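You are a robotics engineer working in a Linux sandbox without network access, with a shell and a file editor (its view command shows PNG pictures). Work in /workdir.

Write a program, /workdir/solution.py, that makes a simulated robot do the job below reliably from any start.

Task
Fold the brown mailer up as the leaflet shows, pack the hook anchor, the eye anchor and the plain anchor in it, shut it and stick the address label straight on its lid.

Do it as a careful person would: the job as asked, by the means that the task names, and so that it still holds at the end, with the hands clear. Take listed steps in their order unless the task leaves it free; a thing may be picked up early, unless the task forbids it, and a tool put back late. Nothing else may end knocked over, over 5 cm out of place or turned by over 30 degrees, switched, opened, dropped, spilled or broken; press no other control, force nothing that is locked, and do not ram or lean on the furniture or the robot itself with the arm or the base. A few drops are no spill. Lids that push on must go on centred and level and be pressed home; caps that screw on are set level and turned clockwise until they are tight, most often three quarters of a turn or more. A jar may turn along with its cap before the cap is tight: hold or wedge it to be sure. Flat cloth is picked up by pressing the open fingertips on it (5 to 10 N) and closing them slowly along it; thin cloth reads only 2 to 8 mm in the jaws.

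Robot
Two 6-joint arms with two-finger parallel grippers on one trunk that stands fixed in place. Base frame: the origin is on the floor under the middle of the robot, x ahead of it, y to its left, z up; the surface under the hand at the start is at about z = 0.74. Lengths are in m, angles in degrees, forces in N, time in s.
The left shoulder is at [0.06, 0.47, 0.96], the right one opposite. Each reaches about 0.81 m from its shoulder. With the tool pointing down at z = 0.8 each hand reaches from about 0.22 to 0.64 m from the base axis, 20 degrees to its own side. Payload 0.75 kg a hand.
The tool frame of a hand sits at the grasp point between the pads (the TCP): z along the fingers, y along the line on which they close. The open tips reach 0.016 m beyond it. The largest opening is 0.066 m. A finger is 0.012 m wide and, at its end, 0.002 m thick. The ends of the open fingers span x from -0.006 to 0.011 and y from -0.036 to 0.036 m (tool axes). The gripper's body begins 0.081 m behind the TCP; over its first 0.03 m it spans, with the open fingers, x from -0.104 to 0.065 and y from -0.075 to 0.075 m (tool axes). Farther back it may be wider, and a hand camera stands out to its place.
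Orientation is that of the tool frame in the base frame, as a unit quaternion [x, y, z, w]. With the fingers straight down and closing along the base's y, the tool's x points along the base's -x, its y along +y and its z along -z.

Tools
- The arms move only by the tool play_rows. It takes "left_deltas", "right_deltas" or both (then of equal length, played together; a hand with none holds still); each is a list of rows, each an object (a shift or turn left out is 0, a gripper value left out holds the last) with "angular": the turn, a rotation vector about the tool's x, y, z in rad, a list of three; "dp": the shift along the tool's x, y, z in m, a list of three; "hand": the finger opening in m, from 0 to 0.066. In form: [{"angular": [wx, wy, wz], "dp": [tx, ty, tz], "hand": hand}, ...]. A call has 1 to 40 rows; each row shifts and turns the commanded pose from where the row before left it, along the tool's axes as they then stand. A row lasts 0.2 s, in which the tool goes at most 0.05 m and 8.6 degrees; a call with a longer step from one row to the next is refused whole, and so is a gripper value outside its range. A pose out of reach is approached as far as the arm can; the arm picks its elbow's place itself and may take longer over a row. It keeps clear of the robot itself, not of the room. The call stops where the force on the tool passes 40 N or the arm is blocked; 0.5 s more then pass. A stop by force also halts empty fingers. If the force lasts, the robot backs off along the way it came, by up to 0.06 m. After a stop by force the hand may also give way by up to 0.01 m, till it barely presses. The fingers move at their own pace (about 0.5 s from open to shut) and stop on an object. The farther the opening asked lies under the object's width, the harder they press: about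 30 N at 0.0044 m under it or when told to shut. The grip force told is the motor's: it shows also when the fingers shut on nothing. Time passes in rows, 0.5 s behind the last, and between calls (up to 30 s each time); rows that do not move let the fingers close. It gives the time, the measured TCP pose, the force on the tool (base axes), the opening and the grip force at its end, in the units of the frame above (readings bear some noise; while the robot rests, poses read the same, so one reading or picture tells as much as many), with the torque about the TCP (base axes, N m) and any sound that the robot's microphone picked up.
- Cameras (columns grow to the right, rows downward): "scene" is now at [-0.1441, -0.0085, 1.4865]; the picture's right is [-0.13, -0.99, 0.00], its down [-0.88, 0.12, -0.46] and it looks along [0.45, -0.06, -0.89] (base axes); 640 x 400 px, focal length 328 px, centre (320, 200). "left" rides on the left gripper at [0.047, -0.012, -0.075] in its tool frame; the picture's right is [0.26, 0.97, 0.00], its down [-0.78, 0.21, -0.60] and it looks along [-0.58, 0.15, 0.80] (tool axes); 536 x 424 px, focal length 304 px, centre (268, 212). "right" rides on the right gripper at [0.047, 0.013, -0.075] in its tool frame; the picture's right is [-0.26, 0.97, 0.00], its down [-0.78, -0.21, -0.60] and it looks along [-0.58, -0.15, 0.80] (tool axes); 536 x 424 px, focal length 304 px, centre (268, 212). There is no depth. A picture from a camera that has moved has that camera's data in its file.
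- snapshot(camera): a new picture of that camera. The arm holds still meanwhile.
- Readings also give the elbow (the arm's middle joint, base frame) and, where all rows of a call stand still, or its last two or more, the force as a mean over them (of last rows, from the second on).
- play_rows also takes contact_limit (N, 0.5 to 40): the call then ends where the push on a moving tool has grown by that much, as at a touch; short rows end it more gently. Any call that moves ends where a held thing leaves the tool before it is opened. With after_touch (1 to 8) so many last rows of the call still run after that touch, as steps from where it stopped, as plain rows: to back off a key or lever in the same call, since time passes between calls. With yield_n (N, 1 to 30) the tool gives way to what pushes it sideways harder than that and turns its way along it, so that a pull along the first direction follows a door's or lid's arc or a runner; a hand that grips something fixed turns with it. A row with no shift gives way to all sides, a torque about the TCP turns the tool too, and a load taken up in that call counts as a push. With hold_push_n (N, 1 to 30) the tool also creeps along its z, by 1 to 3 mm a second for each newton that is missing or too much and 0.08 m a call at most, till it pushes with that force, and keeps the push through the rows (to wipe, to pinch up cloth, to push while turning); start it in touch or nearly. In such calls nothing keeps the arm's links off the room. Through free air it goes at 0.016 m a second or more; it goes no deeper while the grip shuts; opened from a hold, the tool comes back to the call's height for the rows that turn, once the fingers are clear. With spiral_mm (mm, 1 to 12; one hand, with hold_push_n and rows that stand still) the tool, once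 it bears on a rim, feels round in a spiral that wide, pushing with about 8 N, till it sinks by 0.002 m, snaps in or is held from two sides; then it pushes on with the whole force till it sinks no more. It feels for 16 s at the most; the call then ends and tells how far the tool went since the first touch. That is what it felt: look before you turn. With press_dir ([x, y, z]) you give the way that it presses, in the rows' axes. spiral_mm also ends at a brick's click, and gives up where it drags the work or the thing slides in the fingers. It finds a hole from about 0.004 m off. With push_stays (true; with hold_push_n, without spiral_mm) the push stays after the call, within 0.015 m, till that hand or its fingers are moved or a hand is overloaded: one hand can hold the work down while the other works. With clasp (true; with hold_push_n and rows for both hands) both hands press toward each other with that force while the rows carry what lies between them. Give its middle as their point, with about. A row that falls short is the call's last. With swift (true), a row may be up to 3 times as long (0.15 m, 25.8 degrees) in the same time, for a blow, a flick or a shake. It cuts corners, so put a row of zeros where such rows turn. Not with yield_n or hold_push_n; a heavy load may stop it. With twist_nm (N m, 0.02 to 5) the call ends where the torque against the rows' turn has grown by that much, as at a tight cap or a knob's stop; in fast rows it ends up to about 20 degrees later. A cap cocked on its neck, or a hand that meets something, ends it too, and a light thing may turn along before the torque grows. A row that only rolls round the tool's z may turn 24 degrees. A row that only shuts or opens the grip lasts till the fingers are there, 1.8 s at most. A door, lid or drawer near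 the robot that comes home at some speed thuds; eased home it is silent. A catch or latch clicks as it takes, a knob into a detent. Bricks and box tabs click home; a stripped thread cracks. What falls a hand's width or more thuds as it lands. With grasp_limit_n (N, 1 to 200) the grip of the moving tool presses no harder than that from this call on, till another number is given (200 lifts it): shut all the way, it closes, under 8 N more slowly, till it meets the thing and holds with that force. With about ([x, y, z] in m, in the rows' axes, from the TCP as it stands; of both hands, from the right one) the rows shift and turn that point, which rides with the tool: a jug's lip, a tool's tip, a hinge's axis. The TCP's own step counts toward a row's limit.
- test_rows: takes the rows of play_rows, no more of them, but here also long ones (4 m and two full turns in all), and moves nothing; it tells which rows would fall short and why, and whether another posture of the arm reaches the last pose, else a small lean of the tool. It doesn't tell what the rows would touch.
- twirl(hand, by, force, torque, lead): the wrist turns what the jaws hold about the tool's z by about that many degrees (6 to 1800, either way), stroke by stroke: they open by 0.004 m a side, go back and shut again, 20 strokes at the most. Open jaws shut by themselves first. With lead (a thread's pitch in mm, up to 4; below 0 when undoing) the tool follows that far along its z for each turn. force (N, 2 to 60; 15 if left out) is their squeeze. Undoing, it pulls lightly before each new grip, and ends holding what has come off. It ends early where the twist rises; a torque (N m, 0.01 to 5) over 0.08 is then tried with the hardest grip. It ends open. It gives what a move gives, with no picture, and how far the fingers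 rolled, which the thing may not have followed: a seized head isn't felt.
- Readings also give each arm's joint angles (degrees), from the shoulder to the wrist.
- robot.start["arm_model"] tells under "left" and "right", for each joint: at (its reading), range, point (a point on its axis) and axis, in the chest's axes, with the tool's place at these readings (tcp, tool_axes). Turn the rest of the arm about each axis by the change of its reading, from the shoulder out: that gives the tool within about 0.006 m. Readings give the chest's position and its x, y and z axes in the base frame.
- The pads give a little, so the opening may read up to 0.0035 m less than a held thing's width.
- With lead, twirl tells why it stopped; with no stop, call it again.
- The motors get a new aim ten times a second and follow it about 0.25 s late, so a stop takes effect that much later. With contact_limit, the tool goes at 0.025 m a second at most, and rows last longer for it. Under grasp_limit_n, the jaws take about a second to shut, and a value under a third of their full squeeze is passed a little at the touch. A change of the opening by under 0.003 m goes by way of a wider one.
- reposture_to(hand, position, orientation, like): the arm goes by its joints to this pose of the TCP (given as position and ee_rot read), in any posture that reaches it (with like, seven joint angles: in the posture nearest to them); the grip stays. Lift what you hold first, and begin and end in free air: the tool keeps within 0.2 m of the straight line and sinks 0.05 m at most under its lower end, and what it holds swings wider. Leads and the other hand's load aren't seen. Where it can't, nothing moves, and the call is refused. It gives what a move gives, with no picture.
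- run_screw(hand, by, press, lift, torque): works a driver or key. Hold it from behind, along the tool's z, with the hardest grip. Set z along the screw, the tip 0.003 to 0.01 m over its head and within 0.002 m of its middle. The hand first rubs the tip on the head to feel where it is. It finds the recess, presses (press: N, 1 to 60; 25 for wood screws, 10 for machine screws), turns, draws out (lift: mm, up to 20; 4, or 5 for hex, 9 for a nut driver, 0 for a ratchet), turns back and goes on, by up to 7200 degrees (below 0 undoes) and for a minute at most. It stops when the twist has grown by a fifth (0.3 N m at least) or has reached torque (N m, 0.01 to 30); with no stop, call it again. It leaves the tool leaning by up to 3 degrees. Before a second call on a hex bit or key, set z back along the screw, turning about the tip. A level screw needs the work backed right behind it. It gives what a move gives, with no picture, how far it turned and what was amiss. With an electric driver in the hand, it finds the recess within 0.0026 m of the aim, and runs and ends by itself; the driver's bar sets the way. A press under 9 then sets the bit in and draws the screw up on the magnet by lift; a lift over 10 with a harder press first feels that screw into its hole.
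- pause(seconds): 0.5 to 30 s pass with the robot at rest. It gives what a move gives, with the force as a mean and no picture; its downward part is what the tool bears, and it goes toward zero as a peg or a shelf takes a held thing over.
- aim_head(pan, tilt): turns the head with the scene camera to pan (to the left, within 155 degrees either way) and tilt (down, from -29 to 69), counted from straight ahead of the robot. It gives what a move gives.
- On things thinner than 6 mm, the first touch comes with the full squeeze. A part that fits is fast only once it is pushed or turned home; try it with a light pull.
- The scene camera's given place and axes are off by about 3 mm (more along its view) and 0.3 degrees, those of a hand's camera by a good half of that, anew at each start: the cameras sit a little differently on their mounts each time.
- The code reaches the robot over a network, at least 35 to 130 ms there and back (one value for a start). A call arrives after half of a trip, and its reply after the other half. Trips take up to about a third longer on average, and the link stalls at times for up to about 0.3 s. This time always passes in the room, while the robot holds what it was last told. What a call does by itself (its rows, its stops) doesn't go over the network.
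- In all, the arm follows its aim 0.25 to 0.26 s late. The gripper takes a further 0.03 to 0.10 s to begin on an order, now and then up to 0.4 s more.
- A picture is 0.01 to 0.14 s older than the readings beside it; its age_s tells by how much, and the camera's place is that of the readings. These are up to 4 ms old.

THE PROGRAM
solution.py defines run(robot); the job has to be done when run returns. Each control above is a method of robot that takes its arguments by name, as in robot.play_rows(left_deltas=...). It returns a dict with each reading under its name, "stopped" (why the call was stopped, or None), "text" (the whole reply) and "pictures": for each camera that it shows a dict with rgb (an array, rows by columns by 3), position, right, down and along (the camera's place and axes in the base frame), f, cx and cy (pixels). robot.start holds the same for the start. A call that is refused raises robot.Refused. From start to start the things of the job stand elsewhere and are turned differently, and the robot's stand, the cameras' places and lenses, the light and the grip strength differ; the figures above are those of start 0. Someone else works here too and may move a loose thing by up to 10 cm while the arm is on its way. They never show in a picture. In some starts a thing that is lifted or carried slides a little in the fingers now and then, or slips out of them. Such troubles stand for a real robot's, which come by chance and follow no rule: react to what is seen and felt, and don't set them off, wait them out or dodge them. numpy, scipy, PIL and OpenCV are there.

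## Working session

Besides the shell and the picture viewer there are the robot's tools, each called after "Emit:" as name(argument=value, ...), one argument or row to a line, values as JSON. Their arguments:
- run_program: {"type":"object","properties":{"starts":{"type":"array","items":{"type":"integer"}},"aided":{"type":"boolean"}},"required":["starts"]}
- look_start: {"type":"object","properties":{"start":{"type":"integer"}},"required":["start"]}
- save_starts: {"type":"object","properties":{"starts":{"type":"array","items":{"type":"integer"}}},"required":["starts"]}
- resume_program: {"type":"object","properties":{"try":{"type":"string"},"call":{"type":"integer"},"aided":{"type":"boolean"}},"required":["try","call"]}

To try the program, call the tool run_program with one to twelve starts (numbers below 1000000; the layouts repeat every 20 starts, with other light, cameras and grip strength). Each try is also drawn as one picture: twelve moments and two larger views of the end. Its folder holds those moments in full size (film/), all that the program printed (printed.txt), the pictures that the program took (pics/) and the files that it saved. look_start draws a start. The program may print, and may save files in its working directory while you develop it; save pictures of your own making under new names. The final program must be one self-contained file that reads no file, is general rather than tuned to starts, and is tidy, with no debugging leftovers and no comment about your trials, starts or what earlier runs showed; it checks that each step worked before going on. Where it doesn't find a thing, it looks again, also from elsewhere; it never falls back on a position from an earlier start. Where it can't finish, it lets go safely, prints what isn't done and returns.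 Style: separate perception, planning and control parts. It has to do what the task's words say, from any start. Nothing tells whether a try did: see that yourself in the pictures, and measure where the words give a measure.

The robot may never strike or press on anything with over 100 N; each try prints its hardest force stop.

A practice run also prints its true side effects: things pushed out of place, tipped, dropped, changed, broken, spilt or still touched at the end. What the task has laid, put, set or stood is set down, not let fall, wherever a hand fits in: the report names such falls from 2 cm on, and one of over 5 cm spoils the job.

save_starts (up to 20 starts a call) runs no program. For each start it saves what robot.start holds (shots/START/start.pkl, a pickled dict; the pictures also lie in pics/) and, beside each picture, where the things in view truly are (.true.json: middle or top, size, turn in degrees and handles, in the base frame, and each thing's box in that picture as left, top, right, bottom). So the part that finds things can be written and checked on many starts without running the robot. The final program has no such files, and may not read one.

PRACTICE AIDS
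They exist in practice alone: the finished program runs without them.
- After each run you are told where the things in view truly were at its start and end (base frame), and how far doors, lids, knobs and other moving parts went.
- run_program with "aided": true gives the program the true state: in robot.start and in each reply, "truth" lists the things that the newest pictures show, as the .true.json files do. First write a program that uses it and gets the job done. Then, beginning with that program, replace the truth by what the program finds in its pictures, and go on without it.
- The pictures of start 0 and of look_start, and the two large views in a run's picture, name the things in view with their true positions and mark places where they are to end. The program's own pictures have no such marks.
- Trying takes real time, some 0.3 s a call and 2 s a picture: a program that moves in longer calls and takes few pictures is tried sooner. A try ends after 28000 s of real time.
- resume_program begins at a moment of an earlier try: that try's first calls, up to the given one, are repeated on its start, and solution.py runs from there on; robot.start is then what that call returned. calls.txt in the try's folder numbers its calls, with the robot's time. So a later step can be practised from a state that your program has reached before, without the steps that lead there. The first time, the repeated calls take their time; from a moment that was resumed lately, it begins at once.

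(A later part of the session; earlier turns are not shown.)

View /workdir/v/a.png

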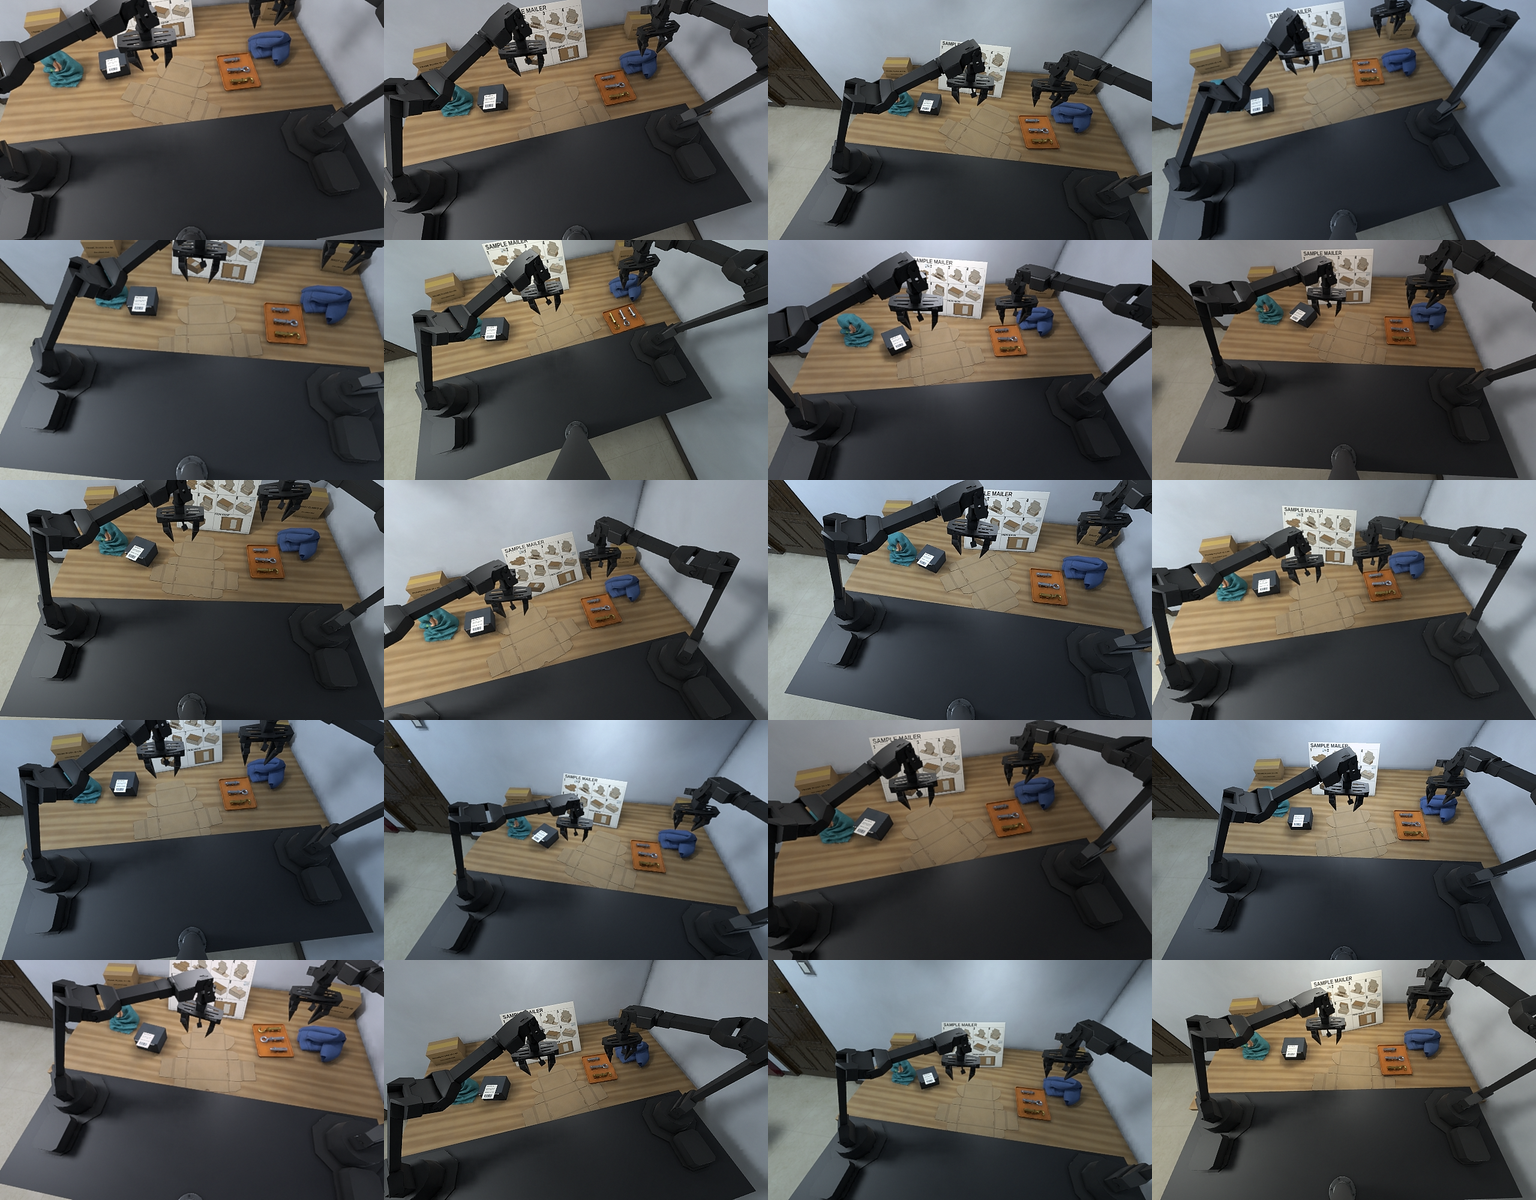

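```bash
cd /workdir; ls; wc -l src/*.py; cat mk.sh; cat src/a_geom.py
```

```text
dev
mk.sh
mont.py
pics
runs
shots
solution.py
src
start0
v
  224 src/a_geom.py
  306 src/b_percept.py
  158 src/c_control.py
  178 src/z_dev.py
  866 total
#!/bin/bash
cd /workdir; cat src/a_geom.py src/b_percept.py src/c_control.py src/z_dev.py - > solution.py
"""Folds a roll-end mailer, packs three anchors in it, shuts it and labels it.

Lengths are in mm and angles in degrees. The mailer's frame has its origin on the table
under the middle of the base, u (x) toward the lid, v (y) to the left and z up.
"""
from collections import namedtuple

import cv2
import numpy as np
from scipy import ndimage
from scipy.optimize import least_squares, minimize
from scipy.spatial.transform import Rotation

# ======================================================================================
# Geometry
# ======================================================================================

U, V, Z = np.eye(3)
LEFT, RIGHT = 1, -1
HAND = {LEFT: 'left', RIGHT: 'right'}
TABLE = 740.0


def vec(*values):
    return np.array(values, float)


def unit(v):
    return np.asarray(v, float) / np.linalg.norm(v)


def sin(angle):
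    return np.sin(np.radians(angle))


def cos(angle):
    return np.cos(np.radians(angle))


def atan2(y, x):
    return np.degrees(np.arctan2(y, x))


def wrap(angle):
    return (angle + 180) % 360 - 180


def steps(start, end, most):
    """Evenly spaced values after start, up to and with end, at most `most` apart."""
    return np.linspace(start, end, max(1, int(np.ceil(abs(end - start) / most))) + 1)[1:]


def turn(axis, angle):
    """Rotation matrix about a unit axis."""
    cross = np.array([[0, -axis[2], axis[1]], [axis[2], 0, -axis[0]], [-axis[1], axis[0], 0]])
    return np.eye(3) + sin(angle) * cross + (1 - cos(angle)) * cross @ cross


def rotvec(matrix):
    return Rotation.from_matrix(matrix).as_rotvec()


def from_rotvec(vector):
    return Rotation.from_rotvec(vector).as_matrix()


class Pose(namedtuple('Pose', 'p R')):
    """A place and an orientation; also the map from that frame to its parent's."""

    def __matmul__(self, other):
        return Pose(self.p + self.R @ other.p, self.R @ other.R)

    def __call__(self, points):
        return np.asarray(points, float) @ self.R.T + self.p

    @property
    def inv(self):
        return Pose(-self.R.T @ self.p, self.R.T)

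    @property
    def yaw(self):
        return atan2(self.R[1, 0], self.R[0, 0])


WORLD = Pose(np.zeros(3), np.eye(3))


def on_table(x, y, yaw):
    return Pose(vec(x, y, TABLE), turn(Z, yaw))


def hinged(point, axis, angle):
    """The motion that turns by angle about a line."""
    R = turn(axis, angle)
    return Pose(point - R @ point, R)


def tool(back, closing):
    """Hand orientation from the direction fingertip-to-wrist and the line of closing.

    The hand's camera lies on the side back x closing, its bulky housing opposite."""
    z = -unit(back)
    y = unit(closing - z * (closing @ z))
    return np.column_stack([np.cross(y, z), y, z])


def lean(toward, angle):
    """The vertical, leant by angle toward a level direction."""
    return cos(angle) * Z + sin(angle) * np.asarray(toward, float)


# ======================================================================================
# The arms' kinematics
# ======================================================================================

TIP = vec(3.6, 0, 16)                   # the shut fingertips, from the TCP in tool axes
UPPER_ARM, FOREARM, WRIST_TO_TCP = vec(59.55, 0, 300), 300.0, 200.0
JOINT_LOW, JOINT_HIGH = vec(-175, -104, 2, -175, -105, -175), vec(175, 70, 178, 175, 126, 175)


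def shoulder(side):
    return vec(60, 470 * side, 960)


def chain(side, q):
    """Fingertip pose, and each joint's place and axis, at joint angles q."""
    p, R, joints = shoulder(side), np.eye(3), []
    links = (0 * Z, UPPER_ARM, FOREARM * Z, 0 * Z, 0 * Z, WRIST_TO_TCP * Z + TIP)
    for axis, angle, link in zip((-side * Z, V, V, -side * Z, V, -side * Z), q, links):
        joints.append((p, R @ axis))
        R = R @ turn(axis, angle)
        p = p + R @ link
    return Pose(p, R), joints


def forward(side, q):
    return chain(side, q)[0]


def jacobian(side, q):
    """Fingertip shift per radian of each joint."""
    tip, joints = chain(side, q)
    return np.column_stack([np.cross(axis, tip.p - p) for p, axis in joints])


def inverse(side, pose, near):
    """Joint angles for a fingertip pose, in the posture next to `near`; None if too far."""
    wrist = pose(-TIP - WRIST_TO_TCP * Z) - shoulder(side)
    upper, kink = np.linalg.norm(UPPER_ARM), atan2(UPPER_ARM[0], UPPER_ARM[2])
    bend = (wrist @ wrist - upper ** 2 - FOREARM ** 2) / (2 * upper * FOREARM)
    if abs(bend) > 1:
        return None
    bend = np.degrees(np.arccos(bend))
    yaw = atan2(wrist[1], wrist[0])
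    lift = (atan2(np.hypot(*wrist[:2]), wrist[2]) - kink
            - atan2(FOREARM * sin(bend), upper + FOREARM * cos(bend)))
    M = (turn(Z, yaw) @ turn(V, lift + bend + kink)).T @ pose.R
    q = vec(-side * yaw, lift, bend + kink, -side * atan2(M[1, 2], M[0, 2]),
            np.degrees(np.arccos(np.clip(M[2, 2], -1, 1))), -side * atan2(M[2, 1], -M[2, 0]))
    options = [near + wrap(x - near) for x in (q, q + vec(0, 0, 0, 180, -2 * q[4], 180))]
    return min(options, key=lambda x: np.abs(x - near).sum())


# ======================================================================================
# The mailer
# ======================================================================================

CARD = 3.0
WALL_U, EAR_V, SIDE_V, WING_V = 56.5, 95.0, 98.3, 87.0     # creases of the flat blank
TOP_V, INNER_V, INNER_END = 156.5, 163.2, 218.5
LID_U, FLAP_U, FLAP_END = 114.6, 223.7, 275.5
FRONT, BACK = -1, 1

Panel = namedtuple('Panel', 'parent point axis outline')


def build_panels():
    """Every panel's parent, crease and outline (u, v) in the flat blank, parents first."""
    panels = {}

    def add(name, parent, point, outward, outline):
        panels[name] = Panel(parent, vec(*point, CARD / 2), np.cross(outward, Z),
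                             np.array(outline, float))

    def mirrored(half):
        return half + [(u, -v) for u, v in reversed(half)]

    add('base', None, (0, 0), U, mirrored([(-WALL_U, SIDE_V), (WALL_U, SIDE_V)]))
    add('front', 'base', (-WALL_U, 0), -U, mirrored(
        [(-104, 0.1), (-107, 7.5), (-LID_U, 10.5), (-LID_U, EAR_V), (-WALL_U, EAR_V)]))
    add('back', 'base', (WALL_U, 0), U, mirrored([(WALL_U, EAR_V), (LID_U, EAR_V)]))
    add('lid', 'back', (LID_U, 0), U, mirrored([(LID_U, WING_V), (FLAP_U, WING_V)]))
    add('flap', 'lid', (FLAP_U, 0), U, mirrored(
        [(FLAP_U, 82), (253.5, 82), (262, 80.3), (269, 75.5), (273.8, 68.5), (FLAP_END, 60)]))
    ear = [(59, EAR_V), (59, 144), (63, 148), (96.5, 148), (110.5, 123), (112.5, EAR_V)]
    wing = [(118, WING_V), (121, 100), (128, 111), (140, 123), (152, 131), (163, 135.5),
            (200, 135.5), (216, WING_V)]
    for side in (LEFT, RIGHT):
        def strip(v0, half0, v1, half1):
            return [(-half0, side * v0), (-half1, side * v1), (half1, side * v1),
                    (half0, side * v0)]

        for end, wall in ((FRONT, 'front'), (BACK, 'back')):
            add(('ear', end, side), wall, (0, side * EAR_V), side * V,
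                [(end * u, side * v) for u, v in ear])
        add(('wing', side), 'lid', (0, side * WING_V), side * V, [(u, side * v) for u, v in wing])
        add(('outer', side), 'base', (0, side * SIDE_V), side * V,
            strip(SIDE_V, 57.5, TOP_V, 57.5))
        add(('top', side), ('outer', side), (0, side * TOP_V), side * V,
            strip(TOP_V, 57.5, INNER_V, 54))
        add(('inner', side), ('top', side), (0, side * INNER_V), side * V,
            strip(INNER_V, 54, INNER_END, 52))
    return panels


PANELS = build_panels()


def folded(name, angles):
    """The motion that takes a panel from the flat blank to where these angles put it."""
    panel = PANELS[name]
    if panel.parent is None:
        return WORLD
    return folded(panel.parent, angles) @ hinged(panel.point, panel.axis, angles.get(name, 0))
```

```bash
cd /workdir; cat src/b_percept.py; cat src/c_control.py
```

```text
# ======================================================================================
# Perception
# ======================================================================================

class View:
    """A picture with its camera, whose pose is in the base frame."""

    def __init__(self, picture):
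        axes = np.column_stack([picture[key] for key in ('right', 'down', 'along')])
        self.pose = Pose(1000 * vec(*picture['position']), Rotation.from_matrix(axes).as_matrix())
        self.f, self.centre = picture['f'], vec(picture['cx'], picture['cy']) - 0.5
        self.rgb = np.asarray(picture['rgb'])[..., :3].astype(np.float32)
        log = np.log(self.rgb + 6)
        self.light = log.mean(2)
        self.warmth = log[..., 0] - log[..., 2]
        smooth = cv2.GaussianBlur(self.rgb, (0, 0), 1)
        black = (smooth.max(2) < 75) & (smooth[..., 0] < 1.25 * smooth[..., 2] + 14)
        black = cv2.morphologyEx(black.astype(np.uint8), cv2.MORPH_OPEN, np.ones((7, 7)))
        self.robot = cv2.dilate(black, np.ones((9, 9))).astype(np.float32)

    def pixels(self, points):
        """Pixels of points given in the camera's frame."""
        return points[..., :2] / np.maximum(points[..., 2:], 1) * self.f + self.centre

    def project(self, points):
        return self.pixels(self.pose.inv(points))

    def cast(self, pixels, height):
        """Where the rays through pixels meet a level plane."""
        pixels = np.asarray(pixels, float)
        rays = np.concatenate([(pixels - self.centre) / self.f, np.ones_like(pixels[..., :1])], -1)
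        rays = rays @ self.pose.R.T
        return self.pose.p + rays * (height - self.pose.p[2]) / rays[..., 2:]

    @staticmethod
    def sample(image, pixels, outside=np.nan):
        flat = pixels.reshape(len(pixels), -1, 2).astype(np.float32)
        values = cv2.remap(image, flat[..., 0], flat[..., 1], cv2.INTER_LINEAR,
                           borderValue=(outside,) * 4)
        return values.reshape(pixels.shape[:-1] + image.shape[2:])


def build_marks():
    """The visible lines of each panel: (start, end, whether it is a line on the card)."""
    marks = {name: [] for name in PANELS}
    for name, panel in PANELS.items():
        creases = [other for key, other in PANELS.items() if name in (key, other.parent)
                   and other.parent is not None]
        outline = np.c_[panel.outline, np.full(len(panel.outline), CARD / 2)]
        if np.cross(outline, np.roll(outline, -1, 0))[:, 2].sum() < 0:
            outline = outline[::-1]
        for a, b in zip(outline, np.roll(outline, -1, 0)):
            on = [c for c in creases
                  if np.abs(np.cross(np.array([a, b]) - c.point, c.axis)).max() < 0.1]
            if not on or on[0] is panel:
                marks[name].append((a, b, bool(on)))
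    return marks


MARKS = build_marks()


def hidden(points, eye, angles, owners):
    """Which points of the mailer another of its panels hides from the eye."""
    result = np.zeros(len(points), bool)
    for index, (name, panel) in enumerate(PANELS.items()):
        flat = folded(name, angles).inv
        p, e = flat(points) - CARD / 2 * Z, flat(eye) - CARD / 2 * Z
        crosses = (p[:, 2] * e[2] < 0) & (owners != index)
        for i in np.flatnonzero(crosses & ~result):
            hit = p[i] + (e - p[i]) * p[i, 2] / (p[i, 2] - e[2])
            result[i] = cv2.pointPolygonTest(panel.outline.astype(np.float32),
                                             (hit[0], hit[1]), True) > -1.5
    return result


class Probes:
    """Short pieces of the mailer's lines, and how the picture looks across each of them."""

    def __init__(self, view, seen, angles, reach, panels):
        """`seen` is the mailer's pose in the camera's frame; `reach` is in pixels."""
        self.view, self.names = view, list(PANELS)
        eye, rows = seen.inv.p, []
        for name in panels:
            place = folded(name, angles)
            face = np.sign(place.inv(eye)[2] - CARD / 2)
            for a, b, ridge in MARKS[name]:
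                along, length = unit(b - a), np.linalg.norm(b - a)
                share = np.linspace(0, 1, int(length) + 2)[:, None]
                dense = a + share * (b - a) + face * CARD / 2 * Z
                local = seen(place(dense))
                pixels = view.pixels(local)
                walked = np.r_[0, np.cumsum(np.linalg.norm(np.diff(pixels, axis=0), axis=1))]
                cell = np.floor(walked / max(walked[-1], 1) * 0.999 * round(walked[-1] / 14))
                for k in np.unique(cell) if walked[-1] > 7 else ():
                    i = int(np.median(np.flatnonzero(cell == k)))
                    if local[i, 2] > 30 and (np.abs(pixels[i] / view.centre - 1) < 1).all():
                        rows.append((self.names.index(name), dense[i], along, ridge))
        self.count = len(rows)
        if not rows:
            return
        self.owner, self.flat, along, self.ridge = map(np.array, zip(*rows))
        points = self.place(self.flat, angles)
        self.origin = view.pixels(seen(points))
        tangent = view.pixels(seen(self.place(self.flat + 0.5 * along, angles))) - self.origin
        tangent /= np.linalg.norm(tangent, axis=1, keepdims=True)
        self.normal = tangent @ [[0, 1], [-1, 0]]
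        outward = view.pixels(seen(self.place(self.flat + np.cross(along, Z), angles)))
        self.normal *= np.sign(((outward - self.origin) * self.normal).sum(1))[:, None]
        rim = view.pixels(seen(self.place(self.flat * [1, 1, -1] + CARD * Z, angles)))
        shows_rim = ((rim - self.origin) * self.normal).sum(1) > 1.5
        self.offsets = np.arange(-reach - 6, reach + 6.1, 0.5)
        grid = (self.origin[:, None, None] + self.offsets[:, None, None] * self.normal[:, None, None]
                + np.linspace(-6, 6, 7)[:, None] * tangent[:, None, None])
        self.free = ((view.sample(view.robot, grid, 1).max(2) < 0.5)
                     & ~hidden(points, eye, angles, self.owner)[:, None])
        self.strength = self.respond(grid, shows_rim) * ndimage.minimum_filter1d(self.free, 9, 1)

    def place(self, flat, angles):
        points = np.empty_like(flat)
        for index in np.unique(self.owner):
            points[self.owner == index] = folded(self.names[index], angles)(flat[self.owner == index])
        return points

    def respond(self, grid, shows_rim):
        """0 to 1 across each piece: how much it looks like a dark line, or like an edge."""
        light, warmth = (self.view.sample(image, grid, 0).mean(2)
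                         for image in (self.view.light, self.view.warmth))
        line = ndimage.gaussian_filter1d(light, 7, 1) - ndimage.gaussian_filter1d(light, 2, 1)
        step, tint = (ndimage.gaussian_filter1d(x, 2.2, 1, order=1) for x in (light, warmth))
        step = np.where(shows_rim[:, None] & (step > 0), 0, step)
        raw = np.where(self.ridge[:, None], line / 0.02, np.hypot(step / 0.012, tint / 0.010))
        peaks = (raw == ndimage.maximum_filter1d(raw, 5, 1)) & (raw > 0.3)
        return peaks * raw ** 2 / (1 + raw ** 2)

    def shifts(self, seen, angles):
        """How far each piece lies from where it was probed, across its line."""
        pixels = self.view.pixels(seen(self.place(self.flat, angles)))
        return ((pixels - self.origin) * self.normal).sum(1)

    def match(self, shifts, spread):
        """The likeliest line near each piece, and the belief in it."""
        near = self.strength * np.exp(-0.5 * ((self.offsets - shifts[:, None]) / spread) ** 2)
        total = near.sum(1)
        return (near @ self.offsets) / np.maximum(total, 1e-9), total / (total + 0.15)

    def score(self, shifts, spread=1.5):
        """How well each piece lies on a line; NaN where the picture can't tell."""
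        near = self.strength * np.exp(-0.5 * ((self.offsets - shifts[:, None]) / spread) ** 2)
        index = np.clip(np.searchsorted(self.offsets, shifts), 0, len(self.offsets) - 1)
        return np.where(self.free[np.arange(self.count), index], near.max(1), np.nan)


def nudged(pose, x):
    """A pose shifted by x[:3] and turned by x[3:6] in its own axes."""
    return pose @ Pose(x[:3], from_rotvec(np.radians(x[3:6])))


def slope(function, x, h=0.01):
    base = function(x)
    return np.column_stack([(function(x + h * e) - base) / h for e in np.eye(len(x))])


Fit = namedtuple('Fit', 'x information score pieces')


def track(view, seen, angles, prior, loose=(), panels=PANELS, start=None, spreads=(10, 5, 2.5)):
    """Fits the mailer to a picture: a nudge of `seen`, then changes of the loose creases.

    `prior` is the covariance of these."""
    def state(x):
        changed = {name: angles.get(name, 0) + d for name, d in zip(loose, x[6:])}
        return nudged(seen, x), {**angles, **changed}

    x = np.zeros(len(prior)) if start is None else start
    stiffness = np.linalg.inv(prior)
    for spread in spreads:
        probes = Probes(view, *state(x), round(2.5 * spread), panels)
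        if probes.count < 8:
            return Fit(x, 0 * prior, 0, 0)
        x0, J = x, slope(lambda y: probes.shifts(*state(y)), x)
        for width in np.geomspace(spread, 0.5 * spread, 8):
            found, belief = probes.match(J @ (x - x0), width)
            information = J.T * belief @ J / max(2.0, 0.6 * width) ** 2
            pull = J.T * belief @ (found + J @ x0) / max(2.0, 0.6 * width) ** 2
            x = np.linalg.solve(information + stiffness, pull)
    scores = probes.score(J @ (x - x0))
    pieces = int(np.isfinite(scores).sum())
    return Fit(x, information, np.nansum(scores) / max(pieces, 1), pieces)


def nominal_mount(side):
    """A hand camera's pose from the fingertips."""
    axes = [[0.2563 * side, 0.9666, 0], [-0.7754, 0.2059 * side, -0.597],
            [-0.577, 0.1528 * side, 0.8023]]
    return Pose(vec(43.6, -12.45 * side, -91.5), Rotation.from_matrix(np.transpose(axes)).as_matrix())


FINGER_OUTLINE = np.array([[6.8, 40.4, -11.5], [5.1, 32.9, 0.5], [-4.95, 32.6, -0.2],
                           [-9.65, 33.95, -12.2]])


def measure_mount(view, side):
    """Where a hand camera truly sits, from the outline of the open fingertips."""
    nominal = nominal_mount(side)
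    light = cv2.GaussianBlur(np.exp(view.light), (0, 0), 1.2)

    def misfit(shift):
        total = 0
        for flip in (1, -1):
            corners = view.pixels(Pose(nominal.p + shift, nominal.R).inv(FINGER_OUTLINE * [1, flip, 1]))
            for a, b in zip(corners, corners[1:]):
                normal = unit(b - a) @ [[0, 1], [-1, 0]]
                normal *= np.sign((a - corners.mean(0)) @ normal)
                line = np.linspace(a, b, 9)[1:-1]
                outer, inner = view.sample(light, np.array([line + normal, line - normal]), 0)
                total += np.mean(outer - inner)
        return 0.2 * shift @ shift - total

    guesses = np.mgrid[-3:4:1.5, -3:4:1.5, -3:4:3].reshape(3, -1).T
    best = minimize(misfit, min(guesses, key=misfit) + 0.3, method='Powell', options={'xtol': 0.01})
    return Pose(nominal.p + best.x, nominal.R)


class Belief:
    """A Kalman filter over both arms' joint offsets and the mailer's place (x, y, z, yaw)."""

    JOINTS = {LEFT: slice(0, 6), RIGHT: slice(6, 12)}
    PLACE = slice(12, 16)

    def __init__(self):
        self.x = np.r_[np.zeros(14), TABLE, 0]
        self.P = np.diag(np.r_[[0.6, 0.6, 0.6, 2.5, 2, 3] * 2, 8, 8, 2, 2] ** 2)
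        self.mount = {side: nominal_mount(side) for side in HAND}
        self.angles = {}

    def offsets(self, side):
        return self.x[self.JOINTS[side]].copy()

    @staticmethod
    def place_of(x):
        return Pose(x[12:15].copy(), turn(Z, x[15]))

    @property
    def place(self):
        return self.place_of(self.x)

    def put(self, pose, shift, spin):
        """The mailer is about at this pose, give or take so many mm and degrees."""
        self.x[[12, 13, 15]] = pose.p[0], pose.p[1], pose.yaw
        self.P[[12, 13, 15], [12, 13, 15]] += vec(shift, shift, spin) ** 2

    def doubt(self, shift, spin):
        self.put(self.place, shift, spin)

    def camera(self, side, q, x=None):
        x = self.x if x is None else x
        return forward(side, q + x[self.JOINTS[side]]) @ self.mount[side]

    def see(self, view, side, q, loose=None, panels=PANELS):
        """Takes in a hand camera's picture if the mailer is found in it.

        `loose` maps creases whose angles are to be measured to their doubt in degrees."""
        loose = loose or {}
        joints = np.arange(16)[self.JOINTS[side]]
        P = self.P.copy()
        P[joints, joints] += vec(0.05, 0.06, 0.06, 0.15, 0.12, 0.15) ** 2
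        seen = self.camera(side, q).inv @ self.place

        def nudge(x):
            change = seen.inv @ self.camera(side, q, x).inv @ self.place_of(x)
            return np.r_[change.p, np.degrees(rotvec(change.R))]

        H = slope(nudge, self.x)
        prior = np.diag(np.r_[np.zeros(6), list(loose.values())] ** 2)
        prior[:6, :6] = H @ P @ H.T + np.diag([0.04] * 3 + [0.005] * 3)
        fit = search(view, seen, self.angles, prior, list(loose), panels)
        if found(fit):
            gain = P @ H.T @ np.linalg.inv(prior[:6, :6])
            after = np.linalg.inv(np.linalg.inv(prior) + fit.information)
            self.x = self.x + gain @ fit.x[:6]
            self.P = P - gain @ (prior - after)[:6, :6] @ gain.T
            for name, change in zip(loose, fit.x[6:]):
                self.angles[name] = self.angles.get(name, 0) + change
        return fit


def found(fit):
    return fit.score > 0.5 and fit.pieces >= 25


def search(view, seen, angles, prior, loose=(), panels=PANELS):
    """Tracks the mailer from the expected pose and, where that is unsure, from others."""
    def merit(fit):
        return (fit.score - 0.3) * fit.pieces - 0.3 * fit.x @ np.linalg.solve(prior, fit.x)

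    best = track(view, seen, angles, prior, loose, panels)
    draws = np.random.default_rng(0).multivariate_normal(0 * best.x, prior, 6)
    for start in np.vstack([0 * best.x, draws]):
        if best.score > 0.6 and best.pieces >= 25:
            break
        fit = track(view, seen, angles, prior, loose, panels, start, (24, 12, 6, 2.5))
        best = max(best, fit, key=merit)
    return best


# ======================================================================================
# Control
# ======================================================================================

class Failed(Exception):
    """A step of the job could not be done."""


# A way point of the fingertips' midpoint; what is left out stays as it was. Speed is in
# mm a row, and force is what the tips are to exert there.
Way = namedtuple('Way', 'p R gap speed force', defaults=(None,) * 5)

OPEN = 66.0
JOINT_LAG = vec(0.40, 0.60, 0.58, 0.25, 0.2, 0.4)       # degrees lost to friction
JOINT_STIFFNESS = vec(48, 265, 240, 10.4, 37, 10.4)     # N m per radian


class Arm:
    """What is known of one arm; makes the rows that bring it to true poses."""

    def __init__(self, side, reading):
        self.side, self.name = side, HAND[side]
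        self.offsets = np.zeros(6)      # true joint angles less the read ones
        self.bias = np.zeros(6)         # commanded lead that makes up for sag
        self.update(reading)
        self.gap = self.width
        self.resync()

    def update(self, reading):
        name = self.name
        self.read = Pose(1000 * vec(*reading[name + '_position']),
                         Rotation.from_quat(reading[name + '_ee_rot']).as_matrix())
        self.width = 1000 * reading[name + '_width']
        self.felt = vec(*reading[name + '_ft_force'])
        q = np.delete(reading[name + '_joint angles'], 2)
        J = jacobian(self.side, q) * np.pi / 180
        self.q = q + np.linalg.pinv(J) @ (self.read(TIP) - forward(self.side, q).p)

    def resync(self):
        """After a stop, the robot's command is the pose that it reads."""
        self.command, self.goal, self.q_goal = self.read, self.pose, self.q
        self.slack, self.force = np.zeros(6), np.zeros(3)

    def calibrate(self, offsets):
        self.offsets = offsets
        self.goal = forward(self.side, self.q_goal + offsets)

    @property
    def pose(self):
        return forward(self.side, self.q + self.offsets)

    def row_to(self, goal, gap, force):
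        q = inverse(self.side, goal, self.q_goal)
        if q is None or (q < JOINT_LOW).any() or (q > JOINT_HIGH).any():
            raise Failed(f'a pose is out of the {self.name} arm\'s reach')
        q = q - self.offsets
        self.slack = np.clip(self.slack + (q - self.q_goal) / 0.08, -1, 1)
        if force.any() and np.allclose(q, self.q_goal):
            self.slack *= 0.3
        push = np.degrees(jacobian(self.side, q).T @ force / 1000 / JOINT_STIFFNESS)
        command = (forward(self.side, q + JOINT_LAG * self.slack + self.bias + push)
                   @ Pose(-TIP, np.eye(3)))
        step = self.command.inv @ command
        self.command, self.goal, self.q_goal = command, goal, q
        self.gap, self.force = gap, force
        return {'dp': (step.p / 1000).tolist(), 'angular': rotvec(step.R).tolist(),
                'hand': gap / 1000}

    def learn(self):
        if not self.force.any():
            self.bias = self.bias + 0.7 * (self.q_goal - self.q)


class Arms:
    """Moves the hands along way points given in a frame of choice."""

    SPEED, TURN_RATE, FORCE_RATE, MOST_ROWS = 35.0, 6.5, 6.0, 40

    def __init__(self, robot):
        self.robot = robot
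        self.arm = {side: Arm(side, robot.start) for side in HAND}
        self.frame = WORLD
        self.clicks = 0

    def at(self, side):
        """Where the fingertips are, by the readings."""
        return self.frame.inv @ self.arm[side].pose

    def goal(self, side):
        return self.frame.inv @ self.arm[side].goal

    def take(self, reply):
        for arm in self.arm.values():
            arm.update(reply)
        self.clicks += reply['text'].count('click')
        return reply

    def wait(self, seconds):
        self.take(self.robot.pause(seconds=seconds))

    def rows(self, side, way):
        """How many rows a way point takes, and the function that makes the i-th of n."""
        arm, frame = self.arm[side], self.frame
        start, gap0, force0 = arm.goal, arm.gap, arm.force
        shift = np.zeros(3) if way.p is None else frame(way.p) - start.p
        spin = np.zeros(3) if way.R is None else rotvec(start.R.T @ frame.R @ way.R)
        gap = gap0 if way.gap is None else way.gap
        force = force0 if way.force is None else frame.R @ way.force
        count = max(1, np.linalg.norm(shift) / (way.speed or self.SPEED),
                    np.degrees(np.linalg.norm(spin)) / self.TURN_RATE,
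                    np.linalg.norm(force - force0) / self.FORCE_RATE)

        def row(share):
            goal = Pose(start.p + share * shift, start.R @ from_rotvec(share * spin))
            return arm.row_to(goal, gap0 + share * (gap - gap0),
                              force0 + share * (force - force0))

        return int(np.ceil(count - 1e-6)), row

    def play(self, paths, learn=False, **options):
        """Plays way points for one or both hands together. Tells whether all were played."""
        rows = {side: [] for side in paths}
        for i in range(max(map(len, paths.values()))):
            legs = {side: self.rows(side, path[i] if i < len(path) else Way())
                    for side, path in paths.items()}
            count = max(n for n, _ in legs.values())
            for side, (_, row) in legs.items():
                rows[side] += [row((k + 1) / count) for k in range(count)]
        for i in range(0, len(rows[next(iter(rows))]), self.MOST_ROWS):
            deltas = {HAND[side] + '_deltas': rows[side][i:i + self.MOST_ROWS] for side in rows}
            reply = self.take(self.robot.play_rows(**deltas, **options))
            if reply['stopped'] or 'short' in reply['text']:
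                for side in paths:
                    self.arm[side].resync()
                return False
        if learn:
            for side in paths:
                self.arm[side].learn()
        return True

    def move(self, side, *ways, **options):
        return self.play({side: ways}, **options)

    def reposture(self, side, p, R, like):
        """Goes by the joints to a pose, in the posture next to the joint angles `like`."""
        arm = self.arm[side]
        q = inverse(side, self.frame @ Pose(p, R), like)
        if q is None:
            raise Failed(f'a pose is out of the {arm.name} arm\'s reach')
        tcp = forward(side, q - arm.offsets) @ Pose(-TIP, np.eye(3))
        self.take(self.robot.reposture_to(
            hand=arm.name, position=(tcp.p / 1000).tolist(),
            orientation=Rotation.from_matrix(tcp.R).as_quat().tolist(),
            like=np.insert(q - arm.offsets, 2, 0).tolist()))
        arm.resync()
        arm.command = tcp
```

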